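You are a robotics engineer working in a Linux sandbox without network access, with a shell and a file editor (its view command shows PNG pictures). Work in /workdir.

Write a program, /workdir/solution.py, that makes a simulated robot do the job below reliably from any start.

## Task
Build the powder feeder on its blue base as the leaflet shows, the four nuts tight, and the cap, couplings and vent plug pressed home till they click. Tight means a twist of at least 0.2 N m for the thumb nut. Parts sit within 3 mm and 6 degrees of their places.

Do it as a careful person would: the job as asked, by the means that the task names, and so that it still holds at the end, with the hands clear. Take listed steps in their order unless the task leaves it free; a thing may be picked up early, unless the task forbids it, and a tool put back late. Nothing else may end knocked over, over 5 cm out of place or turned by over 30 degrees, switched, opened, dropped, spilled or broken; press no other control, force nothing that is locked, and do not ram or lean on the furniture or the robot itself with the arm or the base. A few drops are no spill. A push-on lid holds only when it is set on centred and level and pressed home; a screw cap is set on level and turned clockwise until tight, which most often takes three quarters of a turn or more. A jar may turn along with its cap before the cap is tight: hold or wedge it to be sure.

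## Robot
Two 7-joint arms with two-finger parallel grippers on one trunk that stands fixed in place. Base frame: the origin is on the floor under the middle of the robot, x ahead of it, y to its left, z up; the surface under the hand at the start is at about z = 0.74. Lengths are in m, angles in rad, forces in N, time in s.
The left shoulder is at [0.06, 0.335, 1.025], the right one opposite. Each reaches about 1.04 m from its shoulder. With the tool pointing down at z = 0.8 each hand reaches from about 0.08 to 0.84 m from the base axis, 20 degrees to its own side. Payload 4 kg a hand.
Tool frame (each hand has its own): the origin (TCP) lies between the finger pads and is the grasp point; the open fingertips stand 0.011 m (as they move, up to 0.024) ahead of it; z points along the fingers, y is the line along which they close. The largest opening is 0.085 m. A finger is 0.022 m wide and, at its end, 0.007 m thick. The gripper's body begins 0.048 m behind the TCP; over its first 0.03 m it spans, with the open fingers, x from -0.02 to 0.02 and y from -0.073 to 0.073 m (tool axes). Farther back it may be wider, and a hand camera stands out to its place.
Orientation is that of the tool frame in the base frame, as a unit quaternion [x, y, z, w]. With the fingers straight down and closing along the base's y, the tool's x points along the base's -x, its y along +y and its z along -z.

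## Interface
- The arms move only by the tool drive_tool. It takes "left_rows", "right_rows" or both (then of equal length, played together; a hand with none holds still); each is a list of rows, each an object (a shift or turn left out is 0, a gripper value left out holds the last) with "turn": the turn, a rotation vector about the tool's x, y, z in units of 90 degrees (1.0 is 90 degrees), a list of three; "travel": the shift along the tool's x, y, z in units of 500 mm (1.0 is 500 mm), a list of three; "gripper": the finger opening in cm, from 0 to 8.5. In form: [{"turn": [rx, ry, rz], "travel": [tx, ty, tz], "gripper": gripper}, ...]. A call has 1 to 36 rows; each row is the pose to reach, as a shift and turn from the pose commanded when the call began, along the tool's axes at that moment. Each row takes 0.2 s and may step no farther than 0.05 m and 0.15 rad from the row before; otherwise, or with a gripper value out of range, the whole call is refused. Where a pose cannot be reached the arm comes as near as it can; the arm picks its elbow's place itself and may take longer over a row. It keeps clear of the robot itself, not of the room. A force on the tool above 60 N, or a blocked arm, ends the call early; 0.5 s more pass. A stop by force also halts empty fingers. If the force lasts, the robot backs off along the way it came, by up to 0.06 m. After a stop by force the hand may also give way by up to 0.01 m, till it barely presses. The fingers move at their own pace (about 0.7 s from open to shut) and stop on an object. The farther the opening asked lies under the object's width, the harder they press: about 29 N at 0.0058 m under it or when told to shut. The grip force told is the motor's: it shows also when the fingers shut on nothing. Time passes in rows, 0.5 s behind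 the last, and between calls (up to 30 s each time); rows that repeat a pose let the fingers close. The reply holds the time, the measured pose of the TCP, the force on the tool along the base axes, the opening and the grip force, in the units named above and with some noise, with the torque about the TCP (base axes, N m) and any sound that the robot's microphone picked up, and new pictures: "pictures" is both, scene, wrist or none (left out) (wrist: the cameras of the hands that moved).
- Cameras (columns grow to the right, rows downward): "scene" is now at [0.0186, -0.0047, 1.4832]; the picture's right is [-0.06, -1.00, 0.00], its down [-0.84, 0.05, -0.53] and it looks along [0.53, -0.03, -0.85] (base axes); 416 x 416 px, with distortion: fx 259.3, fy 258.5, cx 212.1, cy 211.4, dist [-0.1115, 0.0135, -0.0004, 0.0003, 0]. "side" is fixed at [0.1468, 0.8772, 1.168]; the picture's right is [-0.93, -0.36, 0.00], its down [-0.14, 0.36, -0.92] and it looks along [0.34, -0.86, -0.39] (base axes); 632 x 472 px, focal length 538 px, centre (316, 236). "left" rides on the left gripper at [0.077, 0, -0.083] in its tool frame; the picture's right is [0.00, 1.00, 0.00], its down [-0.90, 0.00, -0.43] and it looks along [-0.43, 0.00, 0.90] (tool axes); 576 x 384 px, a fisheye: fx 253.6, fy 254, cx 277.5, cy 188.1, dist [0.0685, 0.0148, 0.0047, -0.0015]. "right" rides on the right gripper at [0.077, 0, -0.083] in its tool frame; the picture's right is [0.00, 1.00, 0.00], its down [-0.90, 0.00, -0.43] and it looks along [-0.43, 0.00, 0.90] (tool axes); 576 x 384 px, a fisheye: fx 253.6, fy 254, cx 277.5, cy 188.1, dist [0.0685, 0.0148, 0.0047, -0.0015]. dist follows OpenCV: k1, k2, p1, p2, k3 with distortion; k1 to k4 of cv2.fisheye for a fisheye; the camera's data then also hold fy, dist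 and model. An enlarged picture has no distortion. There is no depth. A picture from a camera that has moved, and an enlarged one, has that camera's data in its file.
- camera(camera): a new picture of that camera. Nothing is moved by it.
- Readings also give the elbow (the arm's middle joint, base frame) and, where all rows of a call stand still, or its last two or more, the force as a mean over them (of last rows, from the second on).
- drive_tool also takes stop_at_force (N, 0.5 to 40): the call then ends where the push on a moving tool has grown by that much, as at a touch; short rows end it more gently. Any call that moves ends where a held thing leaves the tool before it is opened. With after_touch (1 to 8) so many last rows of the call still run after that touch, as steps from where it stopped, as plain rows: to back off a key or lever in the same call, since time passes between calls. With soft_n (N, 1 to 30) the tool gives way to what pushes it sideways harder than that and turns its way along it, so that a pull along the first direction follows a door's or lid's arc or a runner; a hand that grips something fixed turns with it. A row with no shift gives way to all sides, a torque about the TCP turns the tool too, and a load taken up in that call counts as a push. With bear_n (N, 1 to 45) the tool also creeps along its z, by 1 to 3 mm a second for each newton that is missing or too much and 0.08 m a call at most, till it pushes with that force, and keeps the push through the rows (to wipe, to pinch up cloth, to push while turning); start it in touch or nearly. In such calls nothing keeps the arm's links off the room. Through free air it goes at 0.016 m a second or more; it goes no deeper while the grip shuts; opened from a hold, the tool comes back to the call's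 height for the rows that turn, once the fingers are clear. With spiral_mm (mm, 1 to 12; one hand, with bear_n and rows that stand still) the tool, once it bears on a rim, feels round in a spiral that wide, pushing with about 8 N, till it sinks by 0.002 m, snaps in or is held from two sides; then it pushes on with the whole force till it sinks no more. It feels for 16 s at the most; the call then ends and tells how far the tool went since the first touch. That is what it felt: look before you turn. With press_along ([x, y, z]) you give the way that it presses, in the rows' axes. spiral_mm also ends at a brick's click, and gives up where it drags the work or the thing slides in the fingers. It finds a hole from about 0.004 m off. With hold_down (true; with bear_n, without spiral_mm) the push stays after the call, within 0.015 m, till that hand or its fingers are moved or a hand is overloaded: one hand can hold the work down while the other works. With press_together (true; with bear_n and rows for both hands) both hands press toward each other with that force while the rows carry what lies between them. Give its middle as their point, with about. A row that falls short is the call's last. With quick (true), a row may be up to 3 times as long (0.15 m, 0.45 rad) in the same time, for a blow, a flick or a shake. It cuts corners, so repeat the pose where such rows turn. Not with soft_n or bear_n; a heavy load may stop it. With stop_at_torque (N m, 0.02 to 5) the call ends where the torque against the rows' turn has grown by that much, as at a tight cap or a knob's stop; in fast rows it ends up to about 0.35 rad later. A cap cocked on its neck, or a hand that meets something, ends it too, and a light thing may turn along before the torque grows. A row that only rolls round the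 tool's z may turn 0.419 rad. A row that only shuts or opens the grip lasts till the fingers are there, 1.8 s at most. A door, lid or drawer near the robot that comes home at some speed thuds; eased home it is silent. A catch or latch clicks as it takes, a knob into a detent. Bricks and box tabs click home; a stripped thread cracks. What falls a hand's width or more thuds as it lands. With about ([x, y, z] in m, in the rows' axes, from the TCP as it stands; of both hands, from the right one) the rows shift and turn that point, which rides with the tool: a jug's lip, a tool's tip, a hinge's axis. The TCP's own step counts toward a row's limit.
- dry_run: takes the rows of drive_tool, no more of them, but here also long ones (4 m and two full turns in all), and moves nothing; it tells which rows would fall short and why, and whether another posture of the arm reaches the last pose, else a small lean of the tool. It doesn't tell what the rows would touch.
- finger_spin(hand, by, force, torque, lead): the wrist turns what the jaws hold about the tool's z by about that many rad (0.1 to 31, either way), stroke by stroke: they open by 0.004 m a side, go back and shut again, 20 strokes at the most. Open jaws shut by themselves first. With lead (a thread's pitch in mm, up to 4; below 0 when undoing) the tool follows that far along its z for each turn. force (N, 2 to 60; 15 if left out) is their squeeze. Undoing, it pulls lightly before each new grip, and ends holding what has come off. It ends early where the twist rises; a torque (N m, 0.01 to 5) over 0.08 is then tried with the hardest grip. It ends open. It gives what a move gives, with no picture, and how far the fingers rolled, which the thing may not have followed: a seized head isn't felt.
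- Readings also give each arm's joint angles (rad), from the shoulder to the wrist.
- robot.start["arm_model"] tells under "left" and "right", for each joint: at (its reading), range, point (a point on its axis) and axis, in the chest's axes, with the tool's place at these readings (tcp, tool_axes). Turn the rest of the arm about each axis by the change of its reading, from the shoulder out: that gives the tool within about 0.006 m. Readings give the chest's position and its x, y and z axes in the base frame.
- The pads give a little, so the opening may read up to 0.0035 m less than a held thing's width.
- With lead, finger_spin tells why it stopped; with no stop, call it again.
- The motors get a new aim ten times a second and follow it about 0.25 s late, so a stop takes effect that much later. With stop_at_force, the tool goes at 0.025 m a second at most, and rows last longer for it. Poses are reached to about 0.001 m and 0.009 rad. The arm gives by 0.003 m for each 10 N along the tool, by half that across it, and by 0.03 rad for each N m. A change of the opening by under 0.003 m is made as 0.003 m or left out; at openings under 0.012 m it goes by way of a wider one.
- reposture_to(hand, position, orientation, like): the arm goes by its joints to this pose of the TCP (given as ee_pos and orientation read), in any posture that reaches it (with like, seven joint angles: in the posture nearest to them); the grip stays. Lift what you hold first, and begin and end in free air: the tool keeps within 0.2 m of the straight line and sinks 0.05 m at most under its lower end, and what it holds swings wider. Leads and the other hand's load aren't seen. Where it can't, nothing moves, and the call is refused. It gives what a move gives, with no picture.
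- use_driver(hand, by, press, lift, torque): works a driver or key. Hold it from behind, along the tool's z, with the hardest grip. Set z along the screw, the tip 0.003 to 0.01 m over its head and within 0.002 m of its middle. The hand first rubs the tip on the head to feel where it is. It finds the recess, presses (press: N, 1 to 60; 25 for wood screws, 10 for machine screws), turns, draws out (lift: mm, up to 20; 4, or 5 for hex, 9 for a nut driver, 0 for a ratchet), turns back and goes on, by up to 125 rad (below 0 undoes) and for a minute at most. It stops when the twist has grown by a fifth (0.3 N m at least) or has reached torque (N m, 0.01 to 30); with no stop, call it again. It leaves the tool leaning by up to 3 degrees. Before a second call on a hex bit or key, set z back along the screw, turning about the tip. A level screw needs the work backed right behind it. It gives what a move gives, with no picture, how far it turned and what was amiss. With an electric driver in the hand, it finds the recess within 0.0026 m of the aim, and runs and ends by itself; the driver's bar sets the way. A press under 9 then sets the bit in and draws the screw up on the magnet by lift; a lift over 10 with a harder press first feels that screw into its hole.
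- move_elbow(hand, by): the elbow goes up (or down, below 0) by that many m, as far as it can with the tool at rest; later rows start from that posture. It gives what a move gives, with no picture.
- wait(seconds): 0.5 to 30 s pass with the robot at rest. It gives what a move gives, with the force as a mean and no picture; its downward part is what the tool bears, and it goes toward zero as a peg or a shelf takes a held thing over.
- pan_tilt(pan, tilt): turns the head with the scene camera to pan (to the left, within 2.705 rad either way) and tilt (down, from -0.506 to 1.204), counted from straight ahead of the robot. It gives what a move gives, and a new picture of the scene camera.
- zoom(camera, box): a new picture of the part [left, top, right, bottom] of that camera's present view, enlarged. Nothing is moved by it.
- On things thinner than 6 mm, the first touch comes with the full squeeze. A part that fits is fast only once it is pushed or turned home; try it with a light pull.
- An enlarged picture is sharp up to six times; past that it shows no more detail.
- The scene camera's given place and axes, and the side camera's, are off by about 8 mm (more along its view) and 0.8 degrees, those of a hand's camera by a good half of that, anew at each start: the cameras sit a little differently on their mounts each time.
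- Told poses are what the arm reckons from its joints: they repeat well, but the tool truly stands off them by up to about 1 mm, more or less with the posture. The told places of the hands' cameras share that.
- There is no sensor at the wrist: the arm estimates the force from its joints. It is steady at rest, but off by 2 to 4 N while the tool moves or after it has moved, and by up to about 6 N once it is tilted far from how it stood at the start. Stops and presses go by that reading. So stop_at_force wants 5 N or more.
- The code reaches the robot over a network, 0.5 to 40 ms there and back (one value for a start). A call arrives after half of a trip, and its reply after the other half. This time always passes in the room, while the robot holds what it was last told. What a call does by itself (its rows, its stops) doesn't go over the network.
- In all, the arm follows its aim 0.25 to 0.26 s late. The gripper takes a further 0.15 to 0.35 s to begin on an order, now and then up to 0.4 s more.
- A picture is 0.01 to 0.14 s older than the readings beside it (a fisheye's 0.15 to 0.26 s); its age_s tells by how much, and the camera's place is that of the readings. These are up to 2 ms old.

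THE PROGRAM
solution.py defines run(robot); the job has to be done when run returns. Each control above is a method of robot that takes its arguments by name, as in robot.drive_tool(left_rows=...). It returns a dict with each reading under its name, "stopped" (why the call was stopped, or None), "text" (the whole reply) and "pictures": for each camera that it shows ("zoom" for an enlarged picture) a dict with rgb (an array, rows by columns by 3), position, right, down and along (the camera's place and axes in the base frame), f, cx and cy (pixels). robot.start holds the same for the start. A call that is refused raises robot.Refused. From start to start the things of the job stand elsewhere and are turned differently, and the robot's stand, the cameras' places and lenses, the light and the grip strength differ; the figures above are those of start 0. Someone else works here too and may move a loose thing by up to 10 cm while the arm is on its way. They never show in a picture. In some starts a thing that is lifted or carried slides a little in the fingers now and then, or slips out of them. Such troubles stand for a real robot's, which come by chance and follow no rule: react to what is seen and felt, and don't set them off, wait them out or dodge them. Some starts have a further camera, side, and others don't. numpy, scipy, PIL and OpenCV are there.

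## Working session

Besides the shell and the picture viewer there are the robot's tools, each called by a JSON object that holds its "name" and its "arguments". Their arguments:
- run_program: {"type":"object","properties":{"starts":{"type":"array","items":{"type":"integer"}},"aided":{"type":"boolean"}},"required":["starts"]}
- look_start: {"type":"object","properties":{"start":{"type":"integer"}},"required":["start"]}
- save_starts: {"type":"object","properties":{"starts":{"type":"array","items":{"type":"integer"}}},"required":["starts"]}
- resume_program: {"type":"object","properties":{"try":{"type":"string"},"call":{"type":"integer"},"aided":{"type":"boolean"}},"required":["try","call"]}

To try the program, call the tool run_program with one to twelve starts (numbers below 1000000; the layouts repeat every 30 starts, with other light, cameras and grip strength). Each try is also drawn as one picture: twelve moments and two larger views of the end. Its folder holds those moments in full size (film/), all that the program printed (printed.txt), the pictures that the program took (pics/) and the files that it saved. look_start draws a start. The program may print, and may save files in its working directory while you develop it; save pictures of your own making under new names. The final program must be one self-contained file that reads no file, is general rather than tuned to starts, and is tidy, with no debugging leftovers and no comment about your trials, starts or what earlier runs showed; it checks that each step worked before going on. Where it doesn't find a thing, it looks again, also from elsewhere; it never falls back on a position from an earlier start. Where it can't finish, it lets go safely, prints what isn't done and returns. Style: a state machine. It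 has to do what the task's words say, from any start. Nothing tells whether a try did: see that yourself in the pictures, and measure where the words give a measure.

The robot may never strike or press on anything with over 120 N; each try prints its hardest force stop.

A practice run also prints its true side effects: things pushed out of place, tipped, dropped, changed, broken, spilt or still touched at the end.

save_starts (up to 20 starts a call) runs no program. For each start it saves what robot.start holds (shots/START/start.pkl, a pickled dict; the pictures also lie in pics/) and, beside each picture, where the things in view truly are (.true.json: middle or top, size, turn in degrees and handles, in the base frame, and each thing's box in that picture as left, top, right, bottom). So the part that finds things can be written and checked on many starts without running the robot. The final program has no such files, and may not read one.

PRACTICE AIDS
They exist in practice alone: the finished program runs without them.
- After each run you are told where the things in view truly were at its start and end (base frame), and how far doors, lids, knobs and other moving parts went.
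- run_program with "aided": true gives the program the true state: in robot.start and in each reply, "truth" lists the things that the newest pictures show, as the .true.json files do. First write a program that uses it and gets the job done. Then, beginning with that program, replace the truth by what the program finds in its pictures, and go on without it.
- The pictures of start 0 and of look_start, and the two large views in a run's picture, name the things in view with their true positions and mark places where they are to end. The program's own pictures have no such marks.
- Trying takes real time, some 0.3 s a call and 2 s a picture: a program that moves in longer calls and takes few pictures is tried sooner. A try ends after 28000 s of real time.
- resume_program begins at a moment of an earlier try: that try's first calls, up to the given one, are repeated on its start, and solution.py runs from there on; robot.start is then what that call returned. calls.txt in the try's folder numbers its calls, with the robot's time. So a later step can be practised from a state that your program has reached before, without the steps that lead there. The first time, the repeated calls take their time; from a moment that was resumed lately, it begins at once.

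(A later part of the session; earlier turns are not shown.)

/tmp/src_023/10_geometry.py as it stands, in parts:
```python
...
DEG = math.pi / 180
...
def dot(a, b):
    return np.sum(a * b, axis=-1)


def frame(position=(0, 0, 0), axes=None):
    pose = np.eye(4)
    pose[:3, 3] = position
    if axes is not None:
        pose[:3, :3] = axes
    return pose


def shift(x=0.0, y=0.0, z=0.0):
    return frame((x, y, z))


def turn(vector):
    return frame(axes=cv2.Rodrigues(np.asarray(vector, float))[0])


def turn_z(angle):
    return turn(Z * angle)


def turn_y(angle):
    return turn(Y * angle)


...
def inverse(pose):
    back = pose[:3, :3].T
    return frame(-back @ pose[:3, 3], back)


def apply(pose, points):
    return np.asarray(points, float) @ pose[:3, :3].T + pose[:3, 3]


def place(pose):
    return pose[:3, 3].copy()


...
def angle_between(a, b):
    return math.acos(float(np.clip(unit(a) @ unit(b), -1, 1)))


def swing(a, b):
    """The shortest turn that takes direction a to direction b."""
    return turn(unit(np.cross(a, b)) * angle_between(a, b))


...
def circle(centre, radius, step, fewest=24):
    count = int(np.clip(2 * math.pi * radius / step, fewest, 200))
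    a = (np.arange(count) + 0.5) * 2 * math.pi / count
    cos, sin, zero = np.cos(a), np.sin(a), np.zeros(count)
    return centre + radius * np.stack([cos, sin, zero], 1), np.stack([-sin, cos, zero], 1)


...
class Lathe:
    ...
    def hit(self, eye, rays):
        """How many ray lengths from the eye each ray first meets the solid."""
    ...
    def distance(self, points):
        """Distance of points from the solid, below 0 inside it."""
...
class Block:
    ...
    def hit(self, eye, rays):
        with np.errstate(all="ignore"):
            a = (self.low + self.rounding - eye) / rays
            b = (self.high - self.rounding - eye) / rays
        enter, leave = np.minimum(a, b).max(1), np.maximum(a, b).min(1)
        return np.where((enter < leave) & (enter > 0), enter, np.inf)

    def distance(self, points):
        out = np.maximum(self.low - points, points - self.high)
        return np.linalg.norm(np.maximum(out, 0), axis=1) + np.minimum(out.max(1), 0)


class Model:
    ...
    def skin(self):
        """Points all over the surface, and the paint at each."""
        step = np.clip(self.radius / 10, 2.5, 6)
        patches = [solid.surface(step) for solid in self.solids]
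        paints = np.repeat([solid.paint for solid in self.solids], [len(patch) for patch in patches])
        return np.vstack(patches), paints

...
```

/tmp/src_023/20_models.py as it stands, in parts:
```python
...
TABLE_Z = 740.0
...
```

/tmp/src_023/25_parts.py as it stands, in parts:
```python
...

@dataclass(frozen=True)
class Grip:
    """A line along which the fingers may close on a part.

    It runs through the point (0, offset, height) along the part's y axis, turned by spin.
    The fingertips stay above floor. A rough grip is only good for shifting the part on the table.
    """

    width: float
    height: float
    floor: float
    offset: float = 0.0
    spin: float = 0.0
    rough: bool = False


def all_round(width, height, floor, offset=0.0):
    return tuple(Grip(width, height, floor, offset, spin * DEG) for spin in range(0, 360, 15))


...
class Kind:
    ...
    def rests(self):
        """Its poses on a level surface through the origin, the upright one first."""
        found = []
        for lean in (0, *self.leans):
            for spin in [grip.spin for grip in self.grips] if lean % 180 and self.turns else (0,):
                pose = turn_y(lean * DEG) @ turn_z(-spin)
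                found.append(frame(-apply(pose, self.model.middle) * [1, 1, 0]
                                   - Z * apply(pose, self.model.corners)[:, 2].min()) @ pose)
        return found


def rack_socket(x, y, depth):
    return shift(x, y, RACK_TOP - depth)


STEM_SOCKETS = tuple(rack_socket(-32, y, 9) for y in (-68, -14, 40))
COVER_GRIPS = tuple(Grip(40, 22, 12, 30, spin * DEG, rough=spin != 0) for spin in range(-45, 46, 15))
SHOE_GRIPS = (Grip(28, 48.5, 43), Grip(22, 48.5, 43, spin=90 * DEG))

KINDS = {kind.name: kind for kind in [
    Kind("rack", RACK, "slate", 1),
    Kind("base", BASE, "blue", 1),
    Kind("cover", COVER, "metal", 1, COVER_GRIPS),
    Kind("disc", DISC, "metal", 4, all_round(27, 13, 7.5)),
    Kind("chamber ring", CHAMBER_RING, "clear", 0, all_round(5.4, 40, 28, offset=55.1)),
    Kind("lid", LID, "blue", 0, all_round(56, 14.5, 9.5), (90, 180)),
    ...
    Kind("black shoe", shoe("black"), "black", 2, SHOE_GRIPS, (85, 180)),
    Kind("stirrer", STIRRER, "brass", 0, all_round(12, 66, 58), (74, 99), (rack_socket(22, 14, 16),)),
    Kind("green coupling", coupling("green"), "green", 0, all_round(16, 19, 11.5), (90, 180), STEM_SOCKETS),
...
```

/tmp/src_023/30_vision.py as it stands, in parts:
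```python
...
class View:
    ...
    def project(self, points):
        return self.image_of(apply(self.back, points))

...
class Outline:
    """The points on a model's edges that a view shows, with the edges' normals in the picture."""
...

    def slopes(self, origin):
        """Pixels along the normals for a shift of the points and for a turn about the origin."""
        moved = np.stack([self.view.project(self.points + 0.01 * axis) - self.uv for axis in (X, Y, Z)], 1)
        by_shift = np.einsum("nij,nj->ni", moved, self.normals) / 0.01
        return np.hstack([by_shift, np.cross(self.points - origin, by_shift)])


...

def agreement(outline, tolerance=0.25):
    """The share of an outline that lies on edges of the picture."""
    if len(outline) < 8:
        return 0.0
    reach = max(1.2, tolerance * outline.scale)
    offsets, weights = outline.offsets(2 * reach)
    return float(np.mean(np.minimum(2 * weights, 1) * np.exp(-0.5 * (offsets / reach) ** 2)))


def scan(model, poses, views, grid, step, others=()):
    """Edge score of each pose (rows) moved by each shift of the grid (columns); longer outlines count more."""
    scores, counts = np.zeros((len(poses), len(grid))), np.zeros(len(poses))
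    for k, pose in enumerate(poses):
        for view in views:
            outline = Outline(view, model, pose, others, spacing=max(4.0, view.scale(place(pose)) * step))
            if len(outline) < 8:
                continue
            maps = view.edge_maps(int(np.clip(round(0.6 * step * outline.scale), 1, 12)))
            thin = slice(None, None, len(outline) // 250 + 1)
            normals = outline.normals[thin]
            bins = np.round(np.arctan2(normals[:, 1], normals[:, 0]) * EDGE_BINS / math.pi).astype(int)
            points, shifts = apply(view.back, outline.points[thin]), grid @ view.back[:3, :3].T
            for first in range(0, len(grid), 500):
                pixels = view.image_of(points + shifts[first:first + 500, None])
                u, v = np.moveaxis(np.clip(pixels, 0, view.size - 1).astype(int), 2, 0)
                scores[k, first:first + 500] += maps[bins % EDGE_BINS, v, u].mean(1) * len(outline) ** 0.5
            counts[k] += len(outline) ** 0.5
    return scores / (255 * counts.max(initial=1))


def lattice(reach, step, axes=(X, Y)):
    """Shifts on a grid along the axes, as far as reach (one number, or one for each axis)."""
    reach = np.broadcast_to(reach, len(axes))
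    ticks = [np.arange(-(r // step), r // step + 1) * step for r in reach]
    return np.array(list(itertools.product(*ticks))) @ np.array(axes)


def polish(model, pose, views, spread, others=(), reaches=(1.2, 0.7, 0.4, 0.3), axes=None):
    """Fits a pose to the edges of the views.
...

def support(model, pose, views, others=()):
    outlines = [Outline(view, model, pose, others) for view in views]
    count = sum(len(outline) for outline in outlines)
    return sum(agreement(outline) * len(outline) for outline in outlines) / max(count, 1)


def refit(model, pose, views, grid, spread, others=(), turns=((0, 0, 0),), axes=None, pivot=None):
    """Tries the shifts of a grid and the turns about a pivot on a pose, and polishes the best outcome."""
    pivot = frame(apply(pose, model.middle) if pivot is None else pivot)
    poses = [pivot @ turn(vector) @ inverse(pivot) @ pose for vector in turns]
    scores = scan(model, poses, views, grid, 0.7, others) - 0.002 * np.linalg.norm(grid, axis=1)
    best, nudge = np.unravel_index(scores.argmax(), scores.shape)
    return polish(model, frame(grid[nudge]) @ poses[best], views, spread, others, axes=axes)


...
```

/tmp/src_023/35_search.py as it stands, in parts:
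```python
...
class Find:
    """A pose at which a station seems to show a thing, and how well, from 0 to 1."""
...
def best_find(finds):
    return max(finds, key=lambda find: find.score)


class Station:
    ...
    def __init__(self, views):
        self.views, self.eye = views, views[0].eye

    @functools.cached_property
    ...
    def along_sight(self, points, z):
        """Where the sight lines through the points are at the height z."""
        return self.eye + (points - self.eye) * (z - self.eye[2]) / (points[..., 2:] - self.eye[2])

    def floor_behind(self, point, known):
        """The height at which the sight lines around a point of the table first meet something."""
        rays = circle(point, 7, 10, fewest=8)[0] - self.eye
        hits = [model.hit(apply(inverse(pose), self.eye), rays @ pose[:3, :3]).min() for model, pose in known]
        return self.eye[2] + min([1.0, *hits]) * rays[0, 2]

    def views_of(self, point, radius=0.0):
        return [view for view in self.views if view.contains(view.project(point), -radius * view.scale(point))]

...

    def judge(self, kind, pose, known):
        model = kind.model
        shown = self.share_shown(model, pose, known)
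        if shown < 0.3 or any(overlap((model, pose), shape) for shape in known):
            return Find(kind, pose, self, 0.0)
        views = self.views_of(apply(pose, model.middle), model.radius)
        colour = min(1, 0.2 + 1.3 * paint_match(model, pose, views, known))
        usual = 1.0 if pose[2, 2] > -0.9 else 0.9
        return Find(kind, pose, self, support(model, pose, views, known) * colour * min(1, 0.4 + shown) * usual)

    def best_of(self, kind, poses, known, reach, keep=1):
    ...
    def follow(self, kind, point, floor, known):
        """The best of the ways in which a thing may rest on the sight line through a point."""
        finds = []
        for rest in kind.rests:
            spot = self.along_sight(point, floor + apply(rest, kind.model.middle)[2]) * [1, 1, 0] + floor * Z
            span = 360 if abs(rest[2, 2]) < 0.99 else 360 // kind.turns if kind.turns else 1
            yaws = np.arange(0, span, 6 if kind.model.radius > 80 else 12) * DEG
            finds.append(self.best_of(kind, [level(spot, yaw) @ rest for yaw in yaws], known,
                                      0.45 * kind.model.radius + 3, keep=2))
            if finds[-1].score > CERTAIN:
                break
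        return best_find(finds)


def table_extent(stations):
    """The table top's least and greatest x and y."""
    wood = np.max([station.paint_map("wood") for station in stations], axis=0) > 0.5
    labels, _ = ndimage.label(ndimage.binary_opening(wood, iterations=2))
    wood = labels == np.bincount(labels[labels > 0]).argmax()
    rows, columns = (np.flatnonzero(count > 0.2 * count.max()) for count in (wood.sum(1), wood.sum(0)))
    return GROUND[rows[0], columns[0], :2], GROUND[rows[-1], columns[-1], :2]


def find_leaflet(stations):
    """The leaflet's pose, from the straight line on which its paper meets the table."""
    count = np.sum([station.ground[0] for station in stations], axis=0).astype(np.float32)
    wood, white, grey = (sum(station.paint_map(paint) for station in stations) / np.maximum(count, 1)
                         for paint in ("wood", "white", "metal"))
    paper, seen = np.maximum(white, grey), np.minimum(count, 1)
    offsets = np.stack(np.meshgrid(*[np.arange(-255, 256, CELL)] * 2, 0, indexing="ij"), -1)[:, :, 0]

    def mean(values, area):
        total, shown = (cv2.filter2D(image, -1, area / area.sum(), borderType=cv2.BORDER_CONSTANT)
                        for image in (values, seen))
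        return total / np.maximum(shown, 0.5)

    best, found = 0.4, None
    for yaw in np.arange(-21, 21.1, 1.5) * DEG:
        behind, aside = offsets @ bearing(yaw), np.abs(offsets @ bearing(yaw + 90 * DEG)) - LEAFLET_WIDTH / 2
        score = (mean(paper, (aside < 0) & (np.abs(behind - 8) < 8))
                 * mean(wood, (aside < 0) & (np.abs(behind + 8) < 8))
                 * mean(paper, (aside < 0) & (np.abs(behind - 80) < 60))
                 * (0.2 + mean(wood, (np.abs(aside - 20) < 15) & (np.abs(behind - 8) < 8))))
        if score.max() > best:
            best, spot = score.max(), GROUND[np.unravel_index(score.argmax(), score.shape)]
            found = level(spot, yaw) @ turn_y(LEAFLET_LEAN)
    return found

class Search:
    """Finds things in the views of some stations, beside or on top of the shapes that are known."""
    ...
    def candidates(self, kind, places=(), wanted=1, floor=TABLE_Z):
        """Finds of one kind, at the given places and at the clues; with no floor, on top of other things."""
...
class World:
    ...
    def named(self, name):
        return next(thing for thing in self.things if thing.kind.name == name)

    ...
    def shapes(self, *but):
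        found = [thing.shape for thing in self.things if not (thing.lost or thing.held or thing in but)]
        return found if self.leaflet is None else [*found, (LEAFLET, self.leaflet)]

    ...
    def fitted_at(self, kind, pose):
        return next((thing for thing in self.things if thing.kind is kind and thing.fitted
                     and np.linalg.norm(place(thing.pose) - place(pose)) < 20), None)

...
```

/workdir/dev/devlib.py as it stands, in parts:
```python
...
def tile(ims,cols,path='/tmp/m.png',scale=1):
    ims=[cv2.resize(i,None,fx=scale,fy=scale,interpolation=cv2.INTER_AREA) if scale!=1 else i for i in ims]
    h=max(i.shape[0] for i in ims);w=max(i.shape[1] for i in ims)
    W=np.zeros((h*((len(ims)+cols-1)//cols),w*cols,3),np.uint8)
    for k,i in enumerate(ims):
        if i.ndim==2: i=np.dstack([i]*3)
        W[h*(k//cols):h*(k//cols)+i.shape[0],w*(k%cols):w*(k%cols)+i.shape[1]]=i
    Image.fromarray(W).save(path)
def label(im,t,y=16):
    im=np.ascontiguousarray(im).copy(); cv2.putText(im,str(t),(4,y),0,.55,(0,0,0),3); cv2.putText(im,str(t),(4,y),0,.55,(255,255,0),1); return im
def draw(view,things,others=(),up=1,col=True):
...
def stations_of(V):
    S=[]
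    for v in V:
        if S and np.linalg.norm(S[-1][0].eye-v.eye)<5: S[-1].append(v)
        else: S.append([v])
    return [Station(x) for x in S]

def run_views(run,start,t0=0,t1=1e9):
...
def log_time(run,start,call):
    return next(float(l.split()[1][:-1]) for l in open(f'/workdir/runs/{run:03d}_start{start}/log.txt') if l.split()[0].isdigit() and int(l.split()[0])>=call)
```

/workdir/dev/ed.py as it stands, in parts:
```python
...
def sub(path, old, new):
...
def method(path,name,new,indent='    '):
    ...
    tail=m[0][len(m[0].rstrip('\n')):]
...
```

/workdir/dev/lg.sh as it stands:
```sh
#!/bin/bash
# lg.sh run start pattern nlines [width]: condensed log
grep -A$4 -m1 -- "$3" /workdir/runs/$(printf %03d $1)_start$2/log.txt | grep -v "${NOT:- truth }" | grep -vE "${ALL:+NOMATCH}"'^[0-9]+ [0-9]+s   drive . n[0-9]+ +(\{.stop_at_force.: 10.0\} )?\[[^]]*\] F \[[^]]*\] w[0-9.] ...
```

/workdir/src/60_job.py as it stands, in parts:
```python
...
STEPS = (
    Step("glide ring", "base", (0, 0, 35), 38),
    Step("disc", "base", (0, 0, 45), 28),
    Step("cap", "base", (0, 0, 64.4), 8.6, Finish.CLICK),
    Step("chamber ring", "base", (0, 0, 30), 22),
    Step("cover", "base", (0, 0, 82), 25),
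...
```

```bash
cd /workdir; dev/lg.sh 23 66 '^920 ' 130 170 | head -70
```

```text
920 1332s !!! SETBACK PICK stirrer the stirrer slipped out of the fingers
927 1336s found stirrer 0.78 [ 516.84 -273.75 751.47] lean 99 yaw 166
927 1336s >> stirrer r PARK c4.0 hc0.0 w12 | d541 t-10 s0.00 room 25 | d649 t15 s0.12 room 25
930 1342s inspect stirrer sup 0.68 [ 482.83 -265.26 756.55] z-axis[ 54.9 -13.57] yaw 166.1 eye 169 pts 306
930 1342s inspect stirrer sup 0.68 [ 482.82 -265.27 756.46] z-axis[ 54.91 -13.57] yaw 166.1 eye 170 pts 306
933 1346s confirm stirrer sup 0.81 [ 482.87 -265.29 757.64] z-axis[ 54.85 -13.5 ] yaw 166.1 eye 196 pts 354
935 1350s sink left 0.1 xy [-0.13 -0.52] rot [ 0.21 0.09 -0.13]
938 1352s load [ 0.15 -0.22 -0.1 ] [-0.14 0.02 0.17]
942 1361s load [-0.55 -0.05 1.09] [0. 0.31 0. ]
946 1365s sink left -0.8 xy [0.03 0.51] rot [-0.09 -0.17 0. ]
948 1367s >> stirrer l SET c1.3 hc0.5 w12 | d511 t-45 s0.00 room 20 | d597 t29 s0.00 room 25
953 1380s inspect stirrer sup 0.36 [475.42 196.19 745.12] z-axis[14.69 53.16] yaw -105.1 eye 194 pts 286
953 1380s inspect stirrer sup 0.37 [474.84 194.85 743.63] z-axis[14.82 53.17] yaw -105.2 eye 196 pts 281
953 1380s >> stirrer l PARK c4.5 hc0.4 w12 | d480 t-30 s0.12 room 25 | d480 t-5 s0.09 room 25
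956 1385s inspect stirrer sup 0.74 [476.29 198.76 757.21] z-axis[14.37 54.67] yaw -104.7 eye 181 pts 339
959 1387s confirm stirrer sup 0.89 [476.42 198.83 757.35] z-axis[14.29 54.73] yaw -104.7 eye 201 pts 341
961 1391s sink left 0.3 xy [ 0.14 -0.34] rot [ 0.19 -0.16 -0.21]
964 1394s load [ 0.44 0.18 -0.14] [ 0.14 0.02 -0.14]
968 1401s load [0.01 0.02 0. ] [ 0. 0.03 -0. ]
972 1405s sink left 0.2 xy [ 0.59 -0.05] rot [ 0.15 -0.27 0.28]
974 1407s >> stirrer l SET c1.5 hc0.3 w12 | d648 t-37 s0.26 room 17 | d578 t37 s0.00 room 25
977 1410s inspect stirrer sup 0.37 [454.78 323.01 745. ] z-axis[ 53.53 -13.71] yaw 165.2 eye 192 pts 300
977 1410s inspect stirrer sup 0.32 [450.87 325.02 748.82] z-axis[ 53.31 -14.35] yaw 165.0 eye 192 pts 288
977 1410s >> stirrer l PARK c4.0 hc0.0 w12 | d517 t-10 s0.00 room 25 | d651 t15 s0.14 room 25
980 1414s inspect stirrer sup 0.70 [456.45 323.31 756.58] z-axis[ 54.51 -15.24] yaw 164.5 eye 170 pts 307
983 1418s confirm stirrer sup 0.82 [456.43 323.07 756.99] z-axis[ 54.42 -15.27] yaw 164.4 eye 198 pts 356
985 1422s sink left 0.3 xy [ 0.1 -0.17] rot [ 0.17 -0.23 0.02]
988 1424s load [0.17 0.03 0.39] [-0.19 -0.02 0.07]
992 1433s load [ 0.07 -0.08 0.01] [0. 0.24 0. ]
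996 1439s sink left -0.0 xy [-0.27 -0.07] rot [ 0.18 0.03 -0.13]
998 1442s >> stirrer r SET c1.3 hc0.5 w12 | d508 t-45 s0.00 room 19 | d560 t29 s0.00 room 25
1002 1454s inspect stirrer sup 0.35 [ 470.54 -197.62 744.58] z-axis[ 15.83 -52.66] yaw -72.4 eye 197 pts 277
1002 1454s inspect stirrer sup 0.37 [ 472.45 -200.4 744.19] z-axis[ 13.64 -53.45] yaw -75.2 eye 195 pts 288
1002 1454s >> stirrer r PARK c4.3 hc0.3 w12 | d467 t-25 s0.25 room 25 | d566 t-0 s0.00 room 14
```

```bash
cd /workdir; grep -h "found stirrer" runs/0{17,18,19,21,23}*/log.txt | grep -o "lean [0-9]*" | sort | uniq -c; grep -h " found " runs/0{19,21,23}*/log.txt | sed -E 's/.* found ([a-z ]+) [01]\..* lean ([0-9]+).*/\1 \2/' | sort | uniq -c | grep -v " 0$" | tr '\n' ';'; echo; grep -E "found|SETB|>>|GAVE|DROP" runs/023_start69/log.txt | sed -n '28,75p' | cut -c1-150; echo;  grep -E "found|SETB|>>|GAVE|DROP" runs/023_start71/log.txt | sed -n '21,50p' | cut -c1-150
```

```text
     52 lean 0
      3 lean 99
      3 black shoe 85;      1 cap 90;      2 funnel 180;      5 funnel 67;     12 glide ring 90;     44 green coupling 90;      2 lid 180;      2 lid 90;      4 nut 90;      2 sieve 180;      2 sight tube 90;      3 stirrer 99;      1 vent plug 180;     49 vent plug 90;      1 white shoe 85;      2 yellow coupling 180;     41 yellow coupling 90;
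265 341s >> nut l SCREW  c0.2 hc0.0 w28 | d541 t0 s0.07 room 25 | d359 t0 s0.32 room 12
292 380s >> nut r SCREW  c1.0 hc0.0 w28 | d411 t0 s0.60 room 13 | d632 t0 s0.04 room 12
306 405s DROP at row 5 [396.6  84.4 922.8]
308 409s !!! SETBACK ALIGN nut the nut slipped out of the fingers
309 410s >> nut r PARK  c2.8 hc0.1 w28 | d364 t-18 s0.24 room 25 | d667 t-18 s0.09 room 25
330 439s >> nut r SCREW  c0.0 hc0.0 w28 | d602 t0 s0.00 room 16 | d632 t0 s0.04 room 12
538 782s !!! SETBACK SEARCH nut not found: nut
552 808s  found nut 0.48 [417.49 -42.01 795.72] lean 90 yaw 3
552 808s >> nut l PARK  c11.7 hc2.0 w29 | d531 t10 s0.01 room 3 | d662 t10 s0.02 room 25
558 848s !!! SETBACK INSPECT nut the nut is not where it was
732 1140s !!! SETBACK SEARCH nut not found: nut
756 1188s  found nut 0.60 [349.37  57.7  839.43] lean 0 yaw 0
756 1188s >> nut l SCREW  c0.5 hc0.0 w28 | d427 t0 s0.13 room 8 | d430 t0 s0.12 room 12
762 1205s !!! SETBACK PICK nut the nut has moved
763 1206s >> nut l SCREW  c0.4 hc0.0 w28 | d427 t0 s0.13 room 9 | d430 t0 s0.12 room 12
782 1226s >> nut l SCREW  c0.0 hc0.0 w28 | d441 t-4 s0.00 room 6 | d455 t-4 s0.00 room 12
797 1239s >> black shoe r SET  c0.7 hc0.0 w22 | d485 t-10 s0.00 room 25 | d623 t-10 s0.00 room 8
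827 1280s >> white shoe r SET  c1.0 hc0.0 w28 | d664 t10 s0.05 room 25 | d497 t10 s0.21 room 6
859 1322s >> yellow coupling l PARK rack c5.7 hc0.4 w16 | d592 t-30 s0.31 room 23 | d695 t60 s0.49 room 25
887 1369s >> yellow coupling l CLICK  c0.9 hc0.0 w16 | d662 t0 s0.16 room 25 | d453 t0 s0.05 room 6
903 1395s DROP at row 2 [ 460.1 -108.6  915.4]
905 1399s !!! SETBACK ALIGN yellow coupling the yellow coupling slipped out of the fingers
913 1410s  found yellow coupling 0.73 [ 510.78 -235.3   771.9 ] lean 90 yaw -142
913 1410s >> yellow coupling r PARK  c9.0 hc0.1 w16 | d588 t-25 s0.00 room 25 | d636 t-25 s0.30 room 11
934 1467s >> yellow coupling l PARK rack c5.8 hc0.2 w16 | d605 t-25 s0.00 room 14 | d651 t65 s0.54 room 25
963 1513s >> yellow coupling r CLICK  c1.2 hc0.0 w16 | d488 t-10 s0.00 room 25 | d630 t-10 s0.12 room 6
994 1558s >> green coupling r PARK rack c6.7 hc0.8 w16 | d539 t45 s0.68 room 8 | d627 t-45 s0.00 room 25
1021 1598s >> green coupling r CLICK  c0.9 hc0.0 w16 | d472 t0 s0.27 room 23 | d576 t0 s0.00 room 6
1051 1635s >> vent plug r PARK rack c6.6 hc0.3 w18 | d416 t-25 s0.00 room 9 | d635 t65 s0.81 room 25
1078 1667s >> funnel r SET  c0.1 hc0.0 w58 | d631 t10 s0.00 room 18 | d503 t10 s0.09 room 25
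1107 1703s >> stirrer r SET  c0.0 hc0.0 w12 | d471 t0 s0.14 room 25 | d561 t0 s0.00 room 25
1120 1721s DROP at row 4 [314.9  25.9 967.6]
1122 1725s !!! SETBACK ALIGN stirrer the stirrer slipped out of the fingers
1301 2065s !!! SETBACK SEARCH stirrer not found: stirrer
1309 2081s  found stirrer 0.54 [337.99  33.25 890.45] lean 0 yaw 0
1309 2081s >> stirrer l SET  c0.0 hc0.0 w12 | d467 t0 s0.00 room 25 | d435 t0 s0.00 room 25
1315 2100s !!! SETBACK PICK stirrer the stirrer has moved
1316 2101s >> stirrer l SET  c0.0 hc0.0 w12 | d463 t0 s0.00 room 25 | d435 t0 s0.00 room 25
1322 2107s !!! SETBACK PICK stirrer the stirrer has moved
1323 2109s >> stirrer l SET  c0.0 hc0.0 w12 | d463 t0 s0.00 room 25 | d435 t0 s0.00 room 25
1329 2115s !!! SETBACK PICK stirrer the stirrer has moved
1330 2117s >> stirrer l SET  c0.0 hc0.0 w12 | d463 t0 s0.00 room 25 | d435 t0 s0.00 room 25
1336 2123s !!! SETBACK PICK stirrer the stirrer has moved
1337 2124s >> stirrer l SET  c0.0 hc0.0 w12 | d462 t0 s0.00 room 25 | d435 t0 s0.00 room 25
1343 2131s !!! SETBACK PICK stirrer the stirrer has moved
1344 2132s >> stirrer l SET  c0.0 hc0.0 w12 | d462 t0 s0.00 room 25 | d435 t0 s0.00 room 25
1350 2139s !!! SETBACK PICK stirrer the stirrer has moved
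1351 2140s >> stirrer l SET  c0.0 hc0.0 w12 | d462 t0 s0.00 room 25 | d435 t0 s0.00 room 25

99 97s  found yellow coupling 0.73 [ 377.45 -340.64  762.97] lean 90 yaw 107
99 97s >> glide ring l SET  c0.2 hc0.1 w44 | d517 t-10 s0.00 room 23 | d644 t-10 s0.00 room 17
112 142s DROP at row 6 [490.9 116.7 886.4]
114 147s !!! SETBACK ALIGN glide ring the glide ring slipped out of the fingers
121 151s  found glide ring 0.58 [310.32 144.61 761.99] lean 90 yaw -93
121 151s >> glide ring r PARK  c7.6 hc0.0 w44 | d545 t-0 s0.02 room 25 | d587 t-0 s0.00 room 25
125 190s !!! SETBACK INSPECT glide ring the glide ring is not where it was
227 349s  found glide ring 0.69 [825.51 -11.63 761.99] lean 90 yaw 82
227 349s !!! SETBACK CHOOSE glide ring there is no grip for the part
228 355s !!! SETBACK CHOOSE glide ring there is no grip for the part
243 379s  found glide ring 0.66 [827.16 -11.25 761.99] lean 90 yaw 82
243 379s !!! SETBACK CHOOSE glide ring there is no grip for the part
338 520s  found glide ring 0.53 [336.26   8.01 761.99] lean 90 yaw -93
338 520s >> glide ring l PARK  c6.7 hc0.9 w44 | d625 t-45 s0.43 room 4 | d691 t45 s0.43 room 13
344 543s !!! SETBACK INSPECT glide ring the glide ring is not where it was
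351 550s  found glide ring 0.54 [264.98   1.43 761.99] lean 90 yaw 88
351 550s >> glide ring r PARK  c7.8 hc0.1 w44 | d487 t-18 s0.00 room 25 | d433 t-18 s0.00 room 25
355 589s !!! SETBACK INSPECT glide ring the glide ring is not where it was
363 601s  found glide ring 0.62 [303.81   9.12 771.99] lean 90 yaw -93
363 601s >> glide ring l PARK  c5.1 hc0.9 w44 | d612 t-45 s0.42 room 10 | d691 t45 s0.43 room 13
366 618s !!! SETBACK INSPECT glide ring the glide ring is not where it was
536 866s !!! SETBACK SEARCH glide ring not found: glide ring
537 869s !!! GAVE UP glide ring gone ['glide ring']
537 869s >> disc r SET  c0.5 hc0.0 w27 | d613 t10 s0.34 room 25 | d496 t10 s0.25 room 11
557 898s !!! SETBACK ALIGN disc the disc slipped out of the fingers
564 904s  found disc 0.89 [294.  257.7 749.5] lean 0 yaw 35
564 904s >> disc r SET  c0.4 hc0.0 w27 | d611 t10 s0.33 room 25 | d496 t10 s0.25 room 11
579 922s !!! SETBACK PICK disc the disc slipped out of the fingers
586 929s  found disc 0.89 [295.37 258.56 749.5 ] lean 0 yaw 35
586 929s >> disc r SET  c0.4 hc0.0 w27 | d612 t10 s0.33 room 25 | d496 t10 s0.25 room 11
```

```bash
cd /workdir; cat > /tmp/v2.py <<'E'
exec(open('/workdir/dev/devlib.py').read())
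ims=[]
for s,n,p,dt in [(60,471,(302,-142,747),3),(69,308,(417,-42,796),22),(71,114,(310,145,762),12),(71,122,(310,145,762),10),(62,953,(423,458,765),15),(63,2503,(559,-226,765),15),(68,367,(645,4,869),50),(69,1300,(338,33,890),30)]:
    t=log_time(23,s,n); V=run_views(23,s,t,t+dt)
    t,_,v=min(V,key=lambda x:np.abs(x[2].project(np.array(p,float))-288).max())
    im=v.rgb.copy(); cv2.circle(im,tuple(int(x) for x in v.project(np.array(p,float))),40,(255,0,255),1)
    ims.append(label(im,f'{s} {t}'))
tile(ims,4,scale=0.8)
E
python /tmp/v2.py
```

```text
(no output)
```

View /tmp/m.png

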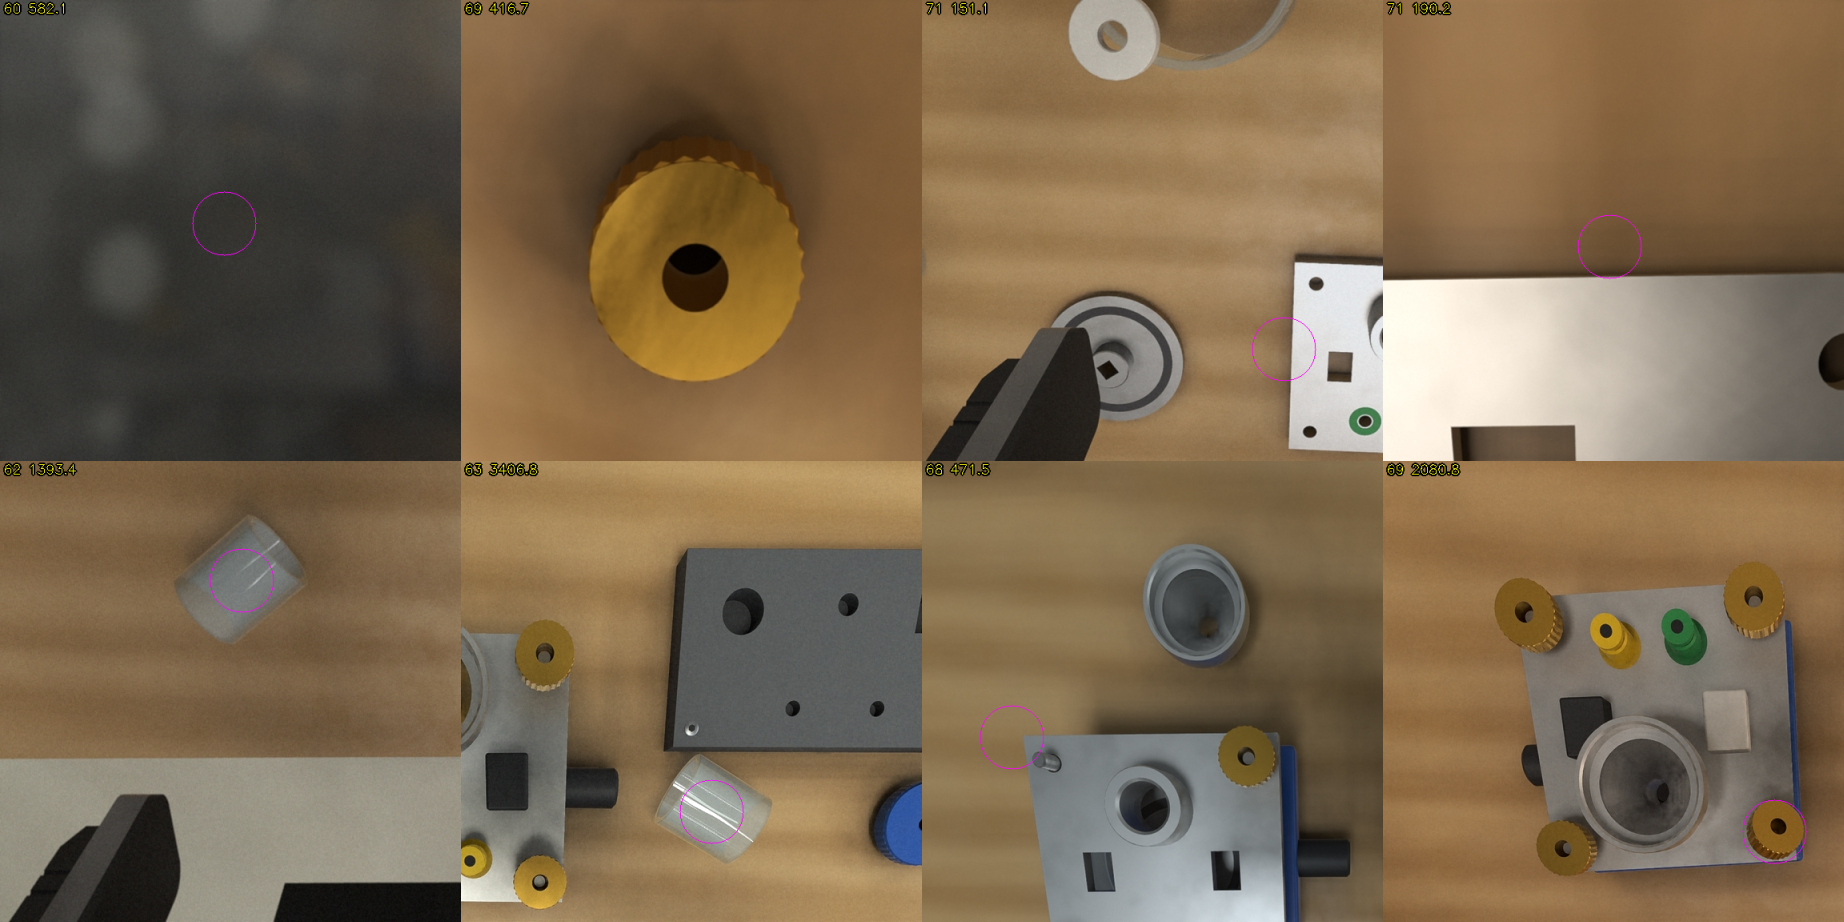

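```bash
cd /workdir
cat > /tmp/e1.py <<'E'
exec(open('/workdir/dev/ed.py').read())
# parts
sub('25_parts.py','''    It runs through the point (0, offset, height) along the part's y axis, turned by spin.
''','''    It runs through the point (0, offset, height) along the part's y axis, turned by spin; a round part turns with it.
''')
sub('25_parts.py','''        return found


def rack_socket''','''        return found

    @functools.cached_property
    def tumbles(self):
        """Poses with its middle at the origin, spread over all the ways in which it may come to lean."""
        spins = np.arange(0, 360 / self.turns, TUMBLE_STEP) if self.turns else [0]
        leans = np.arange(0, 181 if max(self.leans, default=0) > 90 else 91, TUMBLE_STEP)
        return [turn_z(yaw) @ turn_y(lean * DEG) @ turn_z(spin * DEG) @ frame(-self.model.middle)
                for lean in leans for spin in spins
                for yaw in np.linspace(0, 2 * math.pi, max(round(360 / TUMBLE_STEP * math.sin(lean * DEG)), 1), False)]


def rack_socket''')
sub('25_parts.py','''

@dataclass(frozen=True)
class Grip:''','''
TUMBLE_STEP = 18


@dataclass(frozen=True)
class Grip:''')
sub('25_parts.py','range(-45, 46, 15))','range(0, 180, 15))')
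sub('25_parts.py','all_round(5.4, 40, 28, offset=55.1)),','all_round(5.4, 40, 28, offset=55.1), (90,)),')
sub('25_parts.py','(74, 99)','(99,)')
# vision
sub('30_vision.py','''    def slopes(self, origin):''','''    def matches(self):
        """How well each point lies on an edge of the picture, from 0 to 1."""
        if len(self) < 8:
            return np.zeros(len(self))
        reach = max(1.2, 0.25 * self.scale)
        offsets, weights = self.offsets(2 * reach)
        return np.minimum(2 * weights, 1) * np.exp(-0.5 * (offsets / reach) ** 2)

    def runs_along(self, other):
        """Which points lie on edges of another outline."""
        if not len(self) or not len(other):
            return np.zeros(len(self), bool)
        gaps, nearest = KDTree(other.uv).query(self.uv, k=[1, 2, 3])
        nearest = np.minimum(nearest, len(other) - 1)
        normals = other.normals[nearest]
        return np.any((gaps < 5 + 1.5 * self.scale) & (np.abs(dot(normals, self.normals[:, None])) > 0.97)
                      & (np.abs(dot(normals, other.uv[nearest] - self.uv[:, None])) < 1.5 * self.scale), axis=1)

    def slopes(self, origin):''')
s=open('/workdir/src/30_vision.py').read()
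a=s.index('def agreement('); b=s.index('def scan(')
s=s[:a]+s[b:]
a=s.index('def support('); b=s.index('def refit(')
s=s[:a]+'''def support(model, pose, views, others=()):
    """The share of a thing's outlines that lies on edges of the pictures."""
    return mean_of([Outline(view, model, pose, others).matches() for view in views])


def mean_of(arrays):
    return sum(float(array.sum()) for array in arrays) / max(sum(len(array) for array in arrays), 1)


'''+s[b:]
open('/workdir/src/30_vision.py','w').write(s)
# search
sub('35_search.py','''        self.views, self.eye = views, views[0].eye
''','''        self.views, self.eye, self.outlines = views, views[0].eye, {}
''')
sub('35_search.py','''    def judge(self, kind, pose, known):''','''    def own_matches(self, view, model, pose, known):
        """How well a thing's outline lies on edges of a view, but for those edges that known things account for."""
        outline, middle = Outline(view, model, pose, known), apply(pose, model.middle)
        own = np.ones(len(outline), bool)
        for other, where in known:
            centre = apply(where, other.middle)
            if np.linalg.norm(self.along_sight(middle, centre[2]) - centre) < model.radius + other.radius:
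                key = view, other, where.tobytes()
                if key not in self.outlines:
                    self.outlines[key] = Outline(view, other, where)
                own &= ~outline.runs_along(self.outlines[key])
        return np.where(own, outline.matches(), 0)[own | (own.mean() < 0.5 if len(own) else own)]

    def judge(self, kind, pose, known):''')
sub('35_search.py','''        usual = 1.0 if pose[2, 2] > -0.9 else 0.9
        return Find(kind, pose, self, support(model, pose, views, known) * colour * min(1, 0.4 + shown) * usual)
''','''        edges = mean_of([self.own_matches(view, model, pose, known) for view in views])
        usual = 1.0 if pose[2, 2] > -0.9 else 0.9
        return Find(kind, pose, self, edges * colour * min(1, 0.4 + shown) * usual)
''')
sub('35_search.py','''        return best_find(finds)


def table_extent''','''        return best_find(finds)

    def tumble(self, kind, point, known):
        """The best pose near the sight line through a point, at any lean and height."""
        model = kind.model
        step = np.clip(model.radius / 10, 1.5, 7)
        poses = [frame(self.along_sight(point, TABLE_Z - apply(pose, model.corners)[:, 2].min())) @ pose
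                 for pose in kind.tumbles]
        views = sorted(self.views, key=lambda view: np.abs(view.project(point) - view.size / 2).max())[:2]
        rise = (self.eye - point) / (self.eye - point)[2]
        heights = np.arange(0, self.floor_behind(point, known, model.radius) - TABLE_Z + 40, 20)
        grid = (lattice(0.8 * model.radius, step)[:, None] + heights[:, None] * rise).reshape(-1, 3)
        scores = scan(model, poses, views, grid, step)
        return best_find([self.settle(kind, frame(grid[scores[k].argmax()]) @ poses[k], known)
                          for k in np.argsort(-scores.max(1))[:8]])

    def settle(self, kind, pose, known):
        """Fits a rough pose in all six freedoms. One that hangs in the air counts less."""
        model, middle = kind.model, apply(pose, kind.model.middle)
        views, step = self.views_of(middle, 0.7 * model.radius), np.clip(model.radius / 24, 0.8, 3)
        axes = swing(Z, self.eye - middle)[:3, :3]
        turns = lattice((7, 7, 7 * bool(kind.turns)), 7, pose[:3, :3].T) * DEG
        poses = [frame(middle) @ turn(vector) @ frame(-middle) @ pose for vector in turns]
        grid = lattice((2.5 * step, 2.5 * step, 2.5 * step), step, axes.T * [[1], [1], [7 / step]])
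        scores = scan(model, poses, views, grid, step, known)
        best, nudge = np.unravel_index(scores.argmax(), scores.shape)
        pose = polish(model, frame(grid[nudge]) @ poses[best], views, (step, step, 8, 0.1, 0.1, 0.1), known,
                      reaches=(2 * step, 1.5 * step, step, 1.0, 0.7, 0.5), axes=axes)
        points = apply(pose, model.skin[0])
        gap = min([points[:, 2].min() - TABLE_Z,
                   *(other.distance(apply(inverse(where), points)).min() for other, where in known)])
        find = self.judge(kind, pose, known)
        return replace(find, score=0.93 * find.score / (1 + (gap / 18) ** 4))


def table_extent''')
method('35_search.py','floor_behind','''
    def floor_behind(self, point, known, radius=7.0):
        """The height at which the sight lines around a point of the table first meet something."""
        rays = circle(point, radius, 10, fewest=8)[0] - self.eye
        hits = [solid.hit(apply(inverse(pose), self.eye), rays @ pose[:3, :3]).min()
                for model, pose in known for solid in model.solids]
        return self.eye[2] + min([1.0, *hits]) * rays[0, 2]
''')
E
python /tmp/e1.py; grep -n "agreement" src/*.py dev/*.py | head
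cat > dev/t_tumble.py <<'E'
exec(open('/workdir/dev/devlib.py').read())
cv2.setNumThreads(1)
# start, call, kind, truth middle
CASES=[(61,246,'chamber ring',(524,125,802)),(65,959,'chamber ring',(529,151,792)),(71,698,'chamber ring',(429,4,790)),(64,244,'cover',(517,264,772)),(67,309,'cover',(331,35,804)),
 (70,449,'cover',(527,205,772)),(65,227,'disc',(526,276,766)),(68,2515,'lid',(732,-277,756)),(71,114,'glide ring',None),(62,953,'sight tube',(423,458,765)),(63,2503,'sight tube',(559,-226,765)),
 (69,1122,'stirrer',None),(68,1743,'green coupling',None)]
def world_at(s,name):
    P,ext,leaf=pickle.load(open(f'/workdir/runs/023_start{s}/world.pkl','rb')); w=World(); w.extent,w.leaflet=ext,leaf
    for i,t in enumerate(w.things):
        if P[i] is not None: t.pose,t.lost,t.eye=P[i],False,place(P[i])+400*Z
    for st in itertools.takewhile(lambda st: st.part!=name or st.only_ready,STEPS):
        if st.only_ready: continue
        seat=w.named(st.receiver).pose@frame(st.spot)@shift(z=7*(st.part=='nut'))
        if not w.fitted_at(KINDS[st.part],seat):
            t=next(t for t in w.things if t.kind.name==st.part and not t.fitted); t.pose,t.fitted=seat,True
    w.named(name).lost=True
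    return w
def stations(s,n,dt=60):
    t=log_time(23,s,n); return [st for st in stations_of([v for _,_,v in run_views(23,s,t,t+dt)]) if len(st.views)==4]
if __name__=='__main__':
  ims=[]
  for i in map(int,sys.argv[1:]):
    s,n,name,p=CASES[i]; w=world_at(s,name); kind=KINDS[name]; st=stations(s,n,30)[0]
    S=Search([st],w.shapes(),w.table); t0=time.time()
    old=[f.score for f in S.candidates(kind)]; print(s,name,'old',np.array(old),'%.1fs'%(time.time()-t0))
    clues=sorted([(a,tuple(b),top) for top in (False,True) for a,b in S.clues(kind,st,top)],reverse=True)[:4]; F=[]
    for a,b,top in clues:
        t0=time.time(); f=st.tumble(kind,np.array(b,float),S.known); F.append(f)
        print('   clue %.2f'%a,np.array(b[:2]),top,'-> %.2f'%f.score,f.middle,'lean %.0f'%(angle_between(f.pose[:3,2],Z)/DEG),'truth',p,'%.1fs'%(time.time()-t0),flush=True)
    if F:
        f=best_find(F); v=min(st.views,key=lambda v:np.abs(v.project(f.middle)-288).max())
        ims.append(label(draw(v,[(kind.model,f.pose)],S.known),f'{s} {name} {f.score:.2f}'))
  tile(ims,4,path=f'/tmp/m{sys.argv[1]}.png',scale=0.8)
E
(python dev/t_tumble.py 0 1 2 6 7 8 9 10 11 12 > /tmp/o1 2>&1 &  python dev/t_tumble.py 3 4 5 > /tmp/o2 2>&1; wait); cat /tmp/o1 /tmp/o2
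```

```text
Still running in the background as job /tmp/bash_jobs.1000/d56ebb8162e5 (pid 8980).
```

```bash
cat /tmp/o1 /tmp/o2; ps aux --sort=-%cpu | head -4
```

```text
61 chamber ring old [] 10.5s
   clue 1.49 [606.58  41.4 ] False -> 0.02 [582.42  41.06 780.82] lean 22 truth (524, 125, 802) 3.8s
   clue 1.13 [278.98  42.38] False -> 0.07 [259.18  18.51 783.38] lean 90 truth (524, 125, 802) 2.4s
   clue 1.11 [275.96 -19.36] False -> 0.10 [283.38  14.79 795.98] lean 90 truth (524, 125, 802) 2.2s
   clue 1.11 [603.65  43.76] False -> 0.02 [585.42  41.33 773.35] lean 23 truth (524, 125, 802) 3.7s
65 chamber ring old [0.38 0.38] 11.8s
   clue 1.61 [521.94 145.65] False -> 0.67 [529.15 150.86 792.97] lean 11 truth (529, 151, 792) 6.1s
   clue 1.47 [520.87 146.15] False -> 0.67 [529.15 150.86 792.99] lean 11 truth (529, 151, 792) 6.3s
   clue 1.39 [506.36 291.85] False -> 0.16 [515.26 255.14 787.65] lean 11 truth (529, 151, 792) 4.1s
   clue 1.38 [519.19 150.73] False -> 0.66 [529.16 150.85 792.99] lean 11 truth (529, 151, 792) 6.0s
71 chamber ring old [] 13.4s
   clue 1.63 [415.53  18.32] False -> 0.76 [429.14   3.31 789.71] lean 27 truth (429, 4, 790) 5.5s
   clue 1.40 [499.64 -81.87] False -> 0.03 [492.95 -65.18 780.58] lean 19 truth (429, 4, 790) 3.6s
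   clue 1.24 [416.28  17.51] False -> 0.76 [429.14   3.31 789.7 ] lean 27 truth (429, 4, 790) 5.4s
   clue 1.04 [414.8   16.33] False -> 0.76 [429.14   3.31 789.75] lean 27 truth (429, 4, 790) 5.4s
65 disc old [] 1.5s
   clue 0.94 [528. 285.] True -> 0.82 [526.15 275.85 765.26] lean 22 truth (526, 276, 766) 13.1s
   clue 0.79 [495. 399.] False -> 0.55 [522.03 428.19 772.29] lean 97 truth (526, 276, 766) 11.5s
   clue 0.77 [567. 390.] False -> 0.53 [555.41 420.37 771.7 ] lean 97 truth (526, 276, 766) 13.2s
   clue 0.62 [609. 126.] True -> 0.04 [586.47 206.81 816.46] lean 63 truth (526, 276, 766) 10.1s
68 lid old [0.46] 0.4s
   clue 0.85 [ 735. -279.] False -> 0.72 [ 730.8  -275.57  755.14] lean 27 truth (732, -277, 756) 3.2s
   clue 0.62 [ 531. -105.] True -> 0.34 [ 570.28 -111.75  784.84] lean 101 truth (732, -277, 756) 4.8s
   clue 0.28 [648. -27.] True -> 0.17 [655.87 -32.73 778.39] lean 101 truth (732, -277, 756) 8.4s
71 glide ring old [] 4.9s
   clue 0.99 [507. -72.] True -> 0.10 [493.62 -65.73 790.61] lean 75 truth None 3.3s
   clue 0.99 [459. -87.] True -> 0.09 [489.89 -51.66 828.7 ] lean 98 truth None 3.4s
   clue 0.96 [252.  27.] True -> 0.14 [297.75  54.96 796.73] lean 72 truth None 1.5s
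   clue 0.92 [270.  63.] True -> 0.09 [276.03  75.97 784.8 ] lean 39 truth None 2.0s
62 sight tube old [0.41 0.42] 4.6s
   clue 1.34 [168.12 384.81] False -> 0.14 [207.34 409.62 790.06] lean 56 truth (423, 458, 765) 0.7s
   clue 1.33 [168.12 413.81] False -> 0.13 [207.59 409.67 790.42] lean 56 truth (423, 458, 765) 0.6s
   clue 1.29 [196.07 555.89] False -> 0.00 [246.86 544.2  772.82] lean 55 truth (423, 458, 765) 0.6s
   clue 1.28 [167.06 362.51] False -> 0.08 [211.37 346.83 796.  ] lean 56 truth (423, 458, 765) 0.7s
63 sight tube old [] 6.5s
   clue 1.83 [632.25 -33.9 ] False -> 0.00 [620.74 -46.21 799.7 ] lean 13 truth (559, -226, 765) 4.3s
   clue 1.32 [627.63 -41.38] False -> 0.01 [606.77 -56.15 880.69] lean 7 truth (559, -226, 765) 4.7s
   clue 1.30 [272.29 -29.14] False -> 0.08 [323.22 -62.51 779.57] lean 90 truth (559, -226, 765) 1.6s
   clue 1.28 [236.83 -29.14] False -> 0.09 [249.17 -23.5  753.31] lean 90 truth (559, -226, 765) 0.6s
69 stirrer old [] 4.5s
   clue 0.56 [471. 198.] True -> 0.00 [461.16 174.74 752.93] lean 118 truth None 2.8s
   clue 0.55 [483.  51.] True -> 0.00 [464.34  54.12 761.79] lean 154 truth None 4.5s
   clue 0.54 [324. 189.] True -> 0.00 [324.4  136.4  808.63] lean 167 truth None 6.5s
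   clue 0.50 [339.  39.] True -> 0.09 [362.86  29.75 820.21] lean 143 truth None 6.0s
68 green coupling old [] 0.0s
   clue 0.47 [549.   9.] True -> 0.03 [537.21 -55.19 876.81] lean 153 truth None 3.1s
64 cover old [] 2.3s
   clue 0.73 [510. 264.] False -> 0.80 [516.72 263.39 772.44] lean 14 truth (517, 264, 772) 84.5s
   clue 0.68 [657. -57.] True -> 0.10 [698.13  10.65 822.87] lean 63 truth (517, 264, 772) 99.8s
   clue 0.67 [558. 105.] True -> 0.15 [519.71 161.05 800.62] lean 98 truth (517, 264, 772) 163.9s
67 cover old [] 2.3s
   clue 0.71 [ 552. -219.] True -> 0.10 [ 578.8  -115.05  844.81] lean 102 truth (331, 35, 804) 55.9s
   clue 0.69 [447. -42.] True -> 0.52 [366.2    7.36 812.01] lean 84 truth (331, 35, 804) 163.5s
USER       PID %CPU %MEM    VSZ   RSS TTY      STAT START   TIME COMMAND
root      4376  0.6  0.0      0     0 ?        I    01:14   3:11 [kdamond.0]
```

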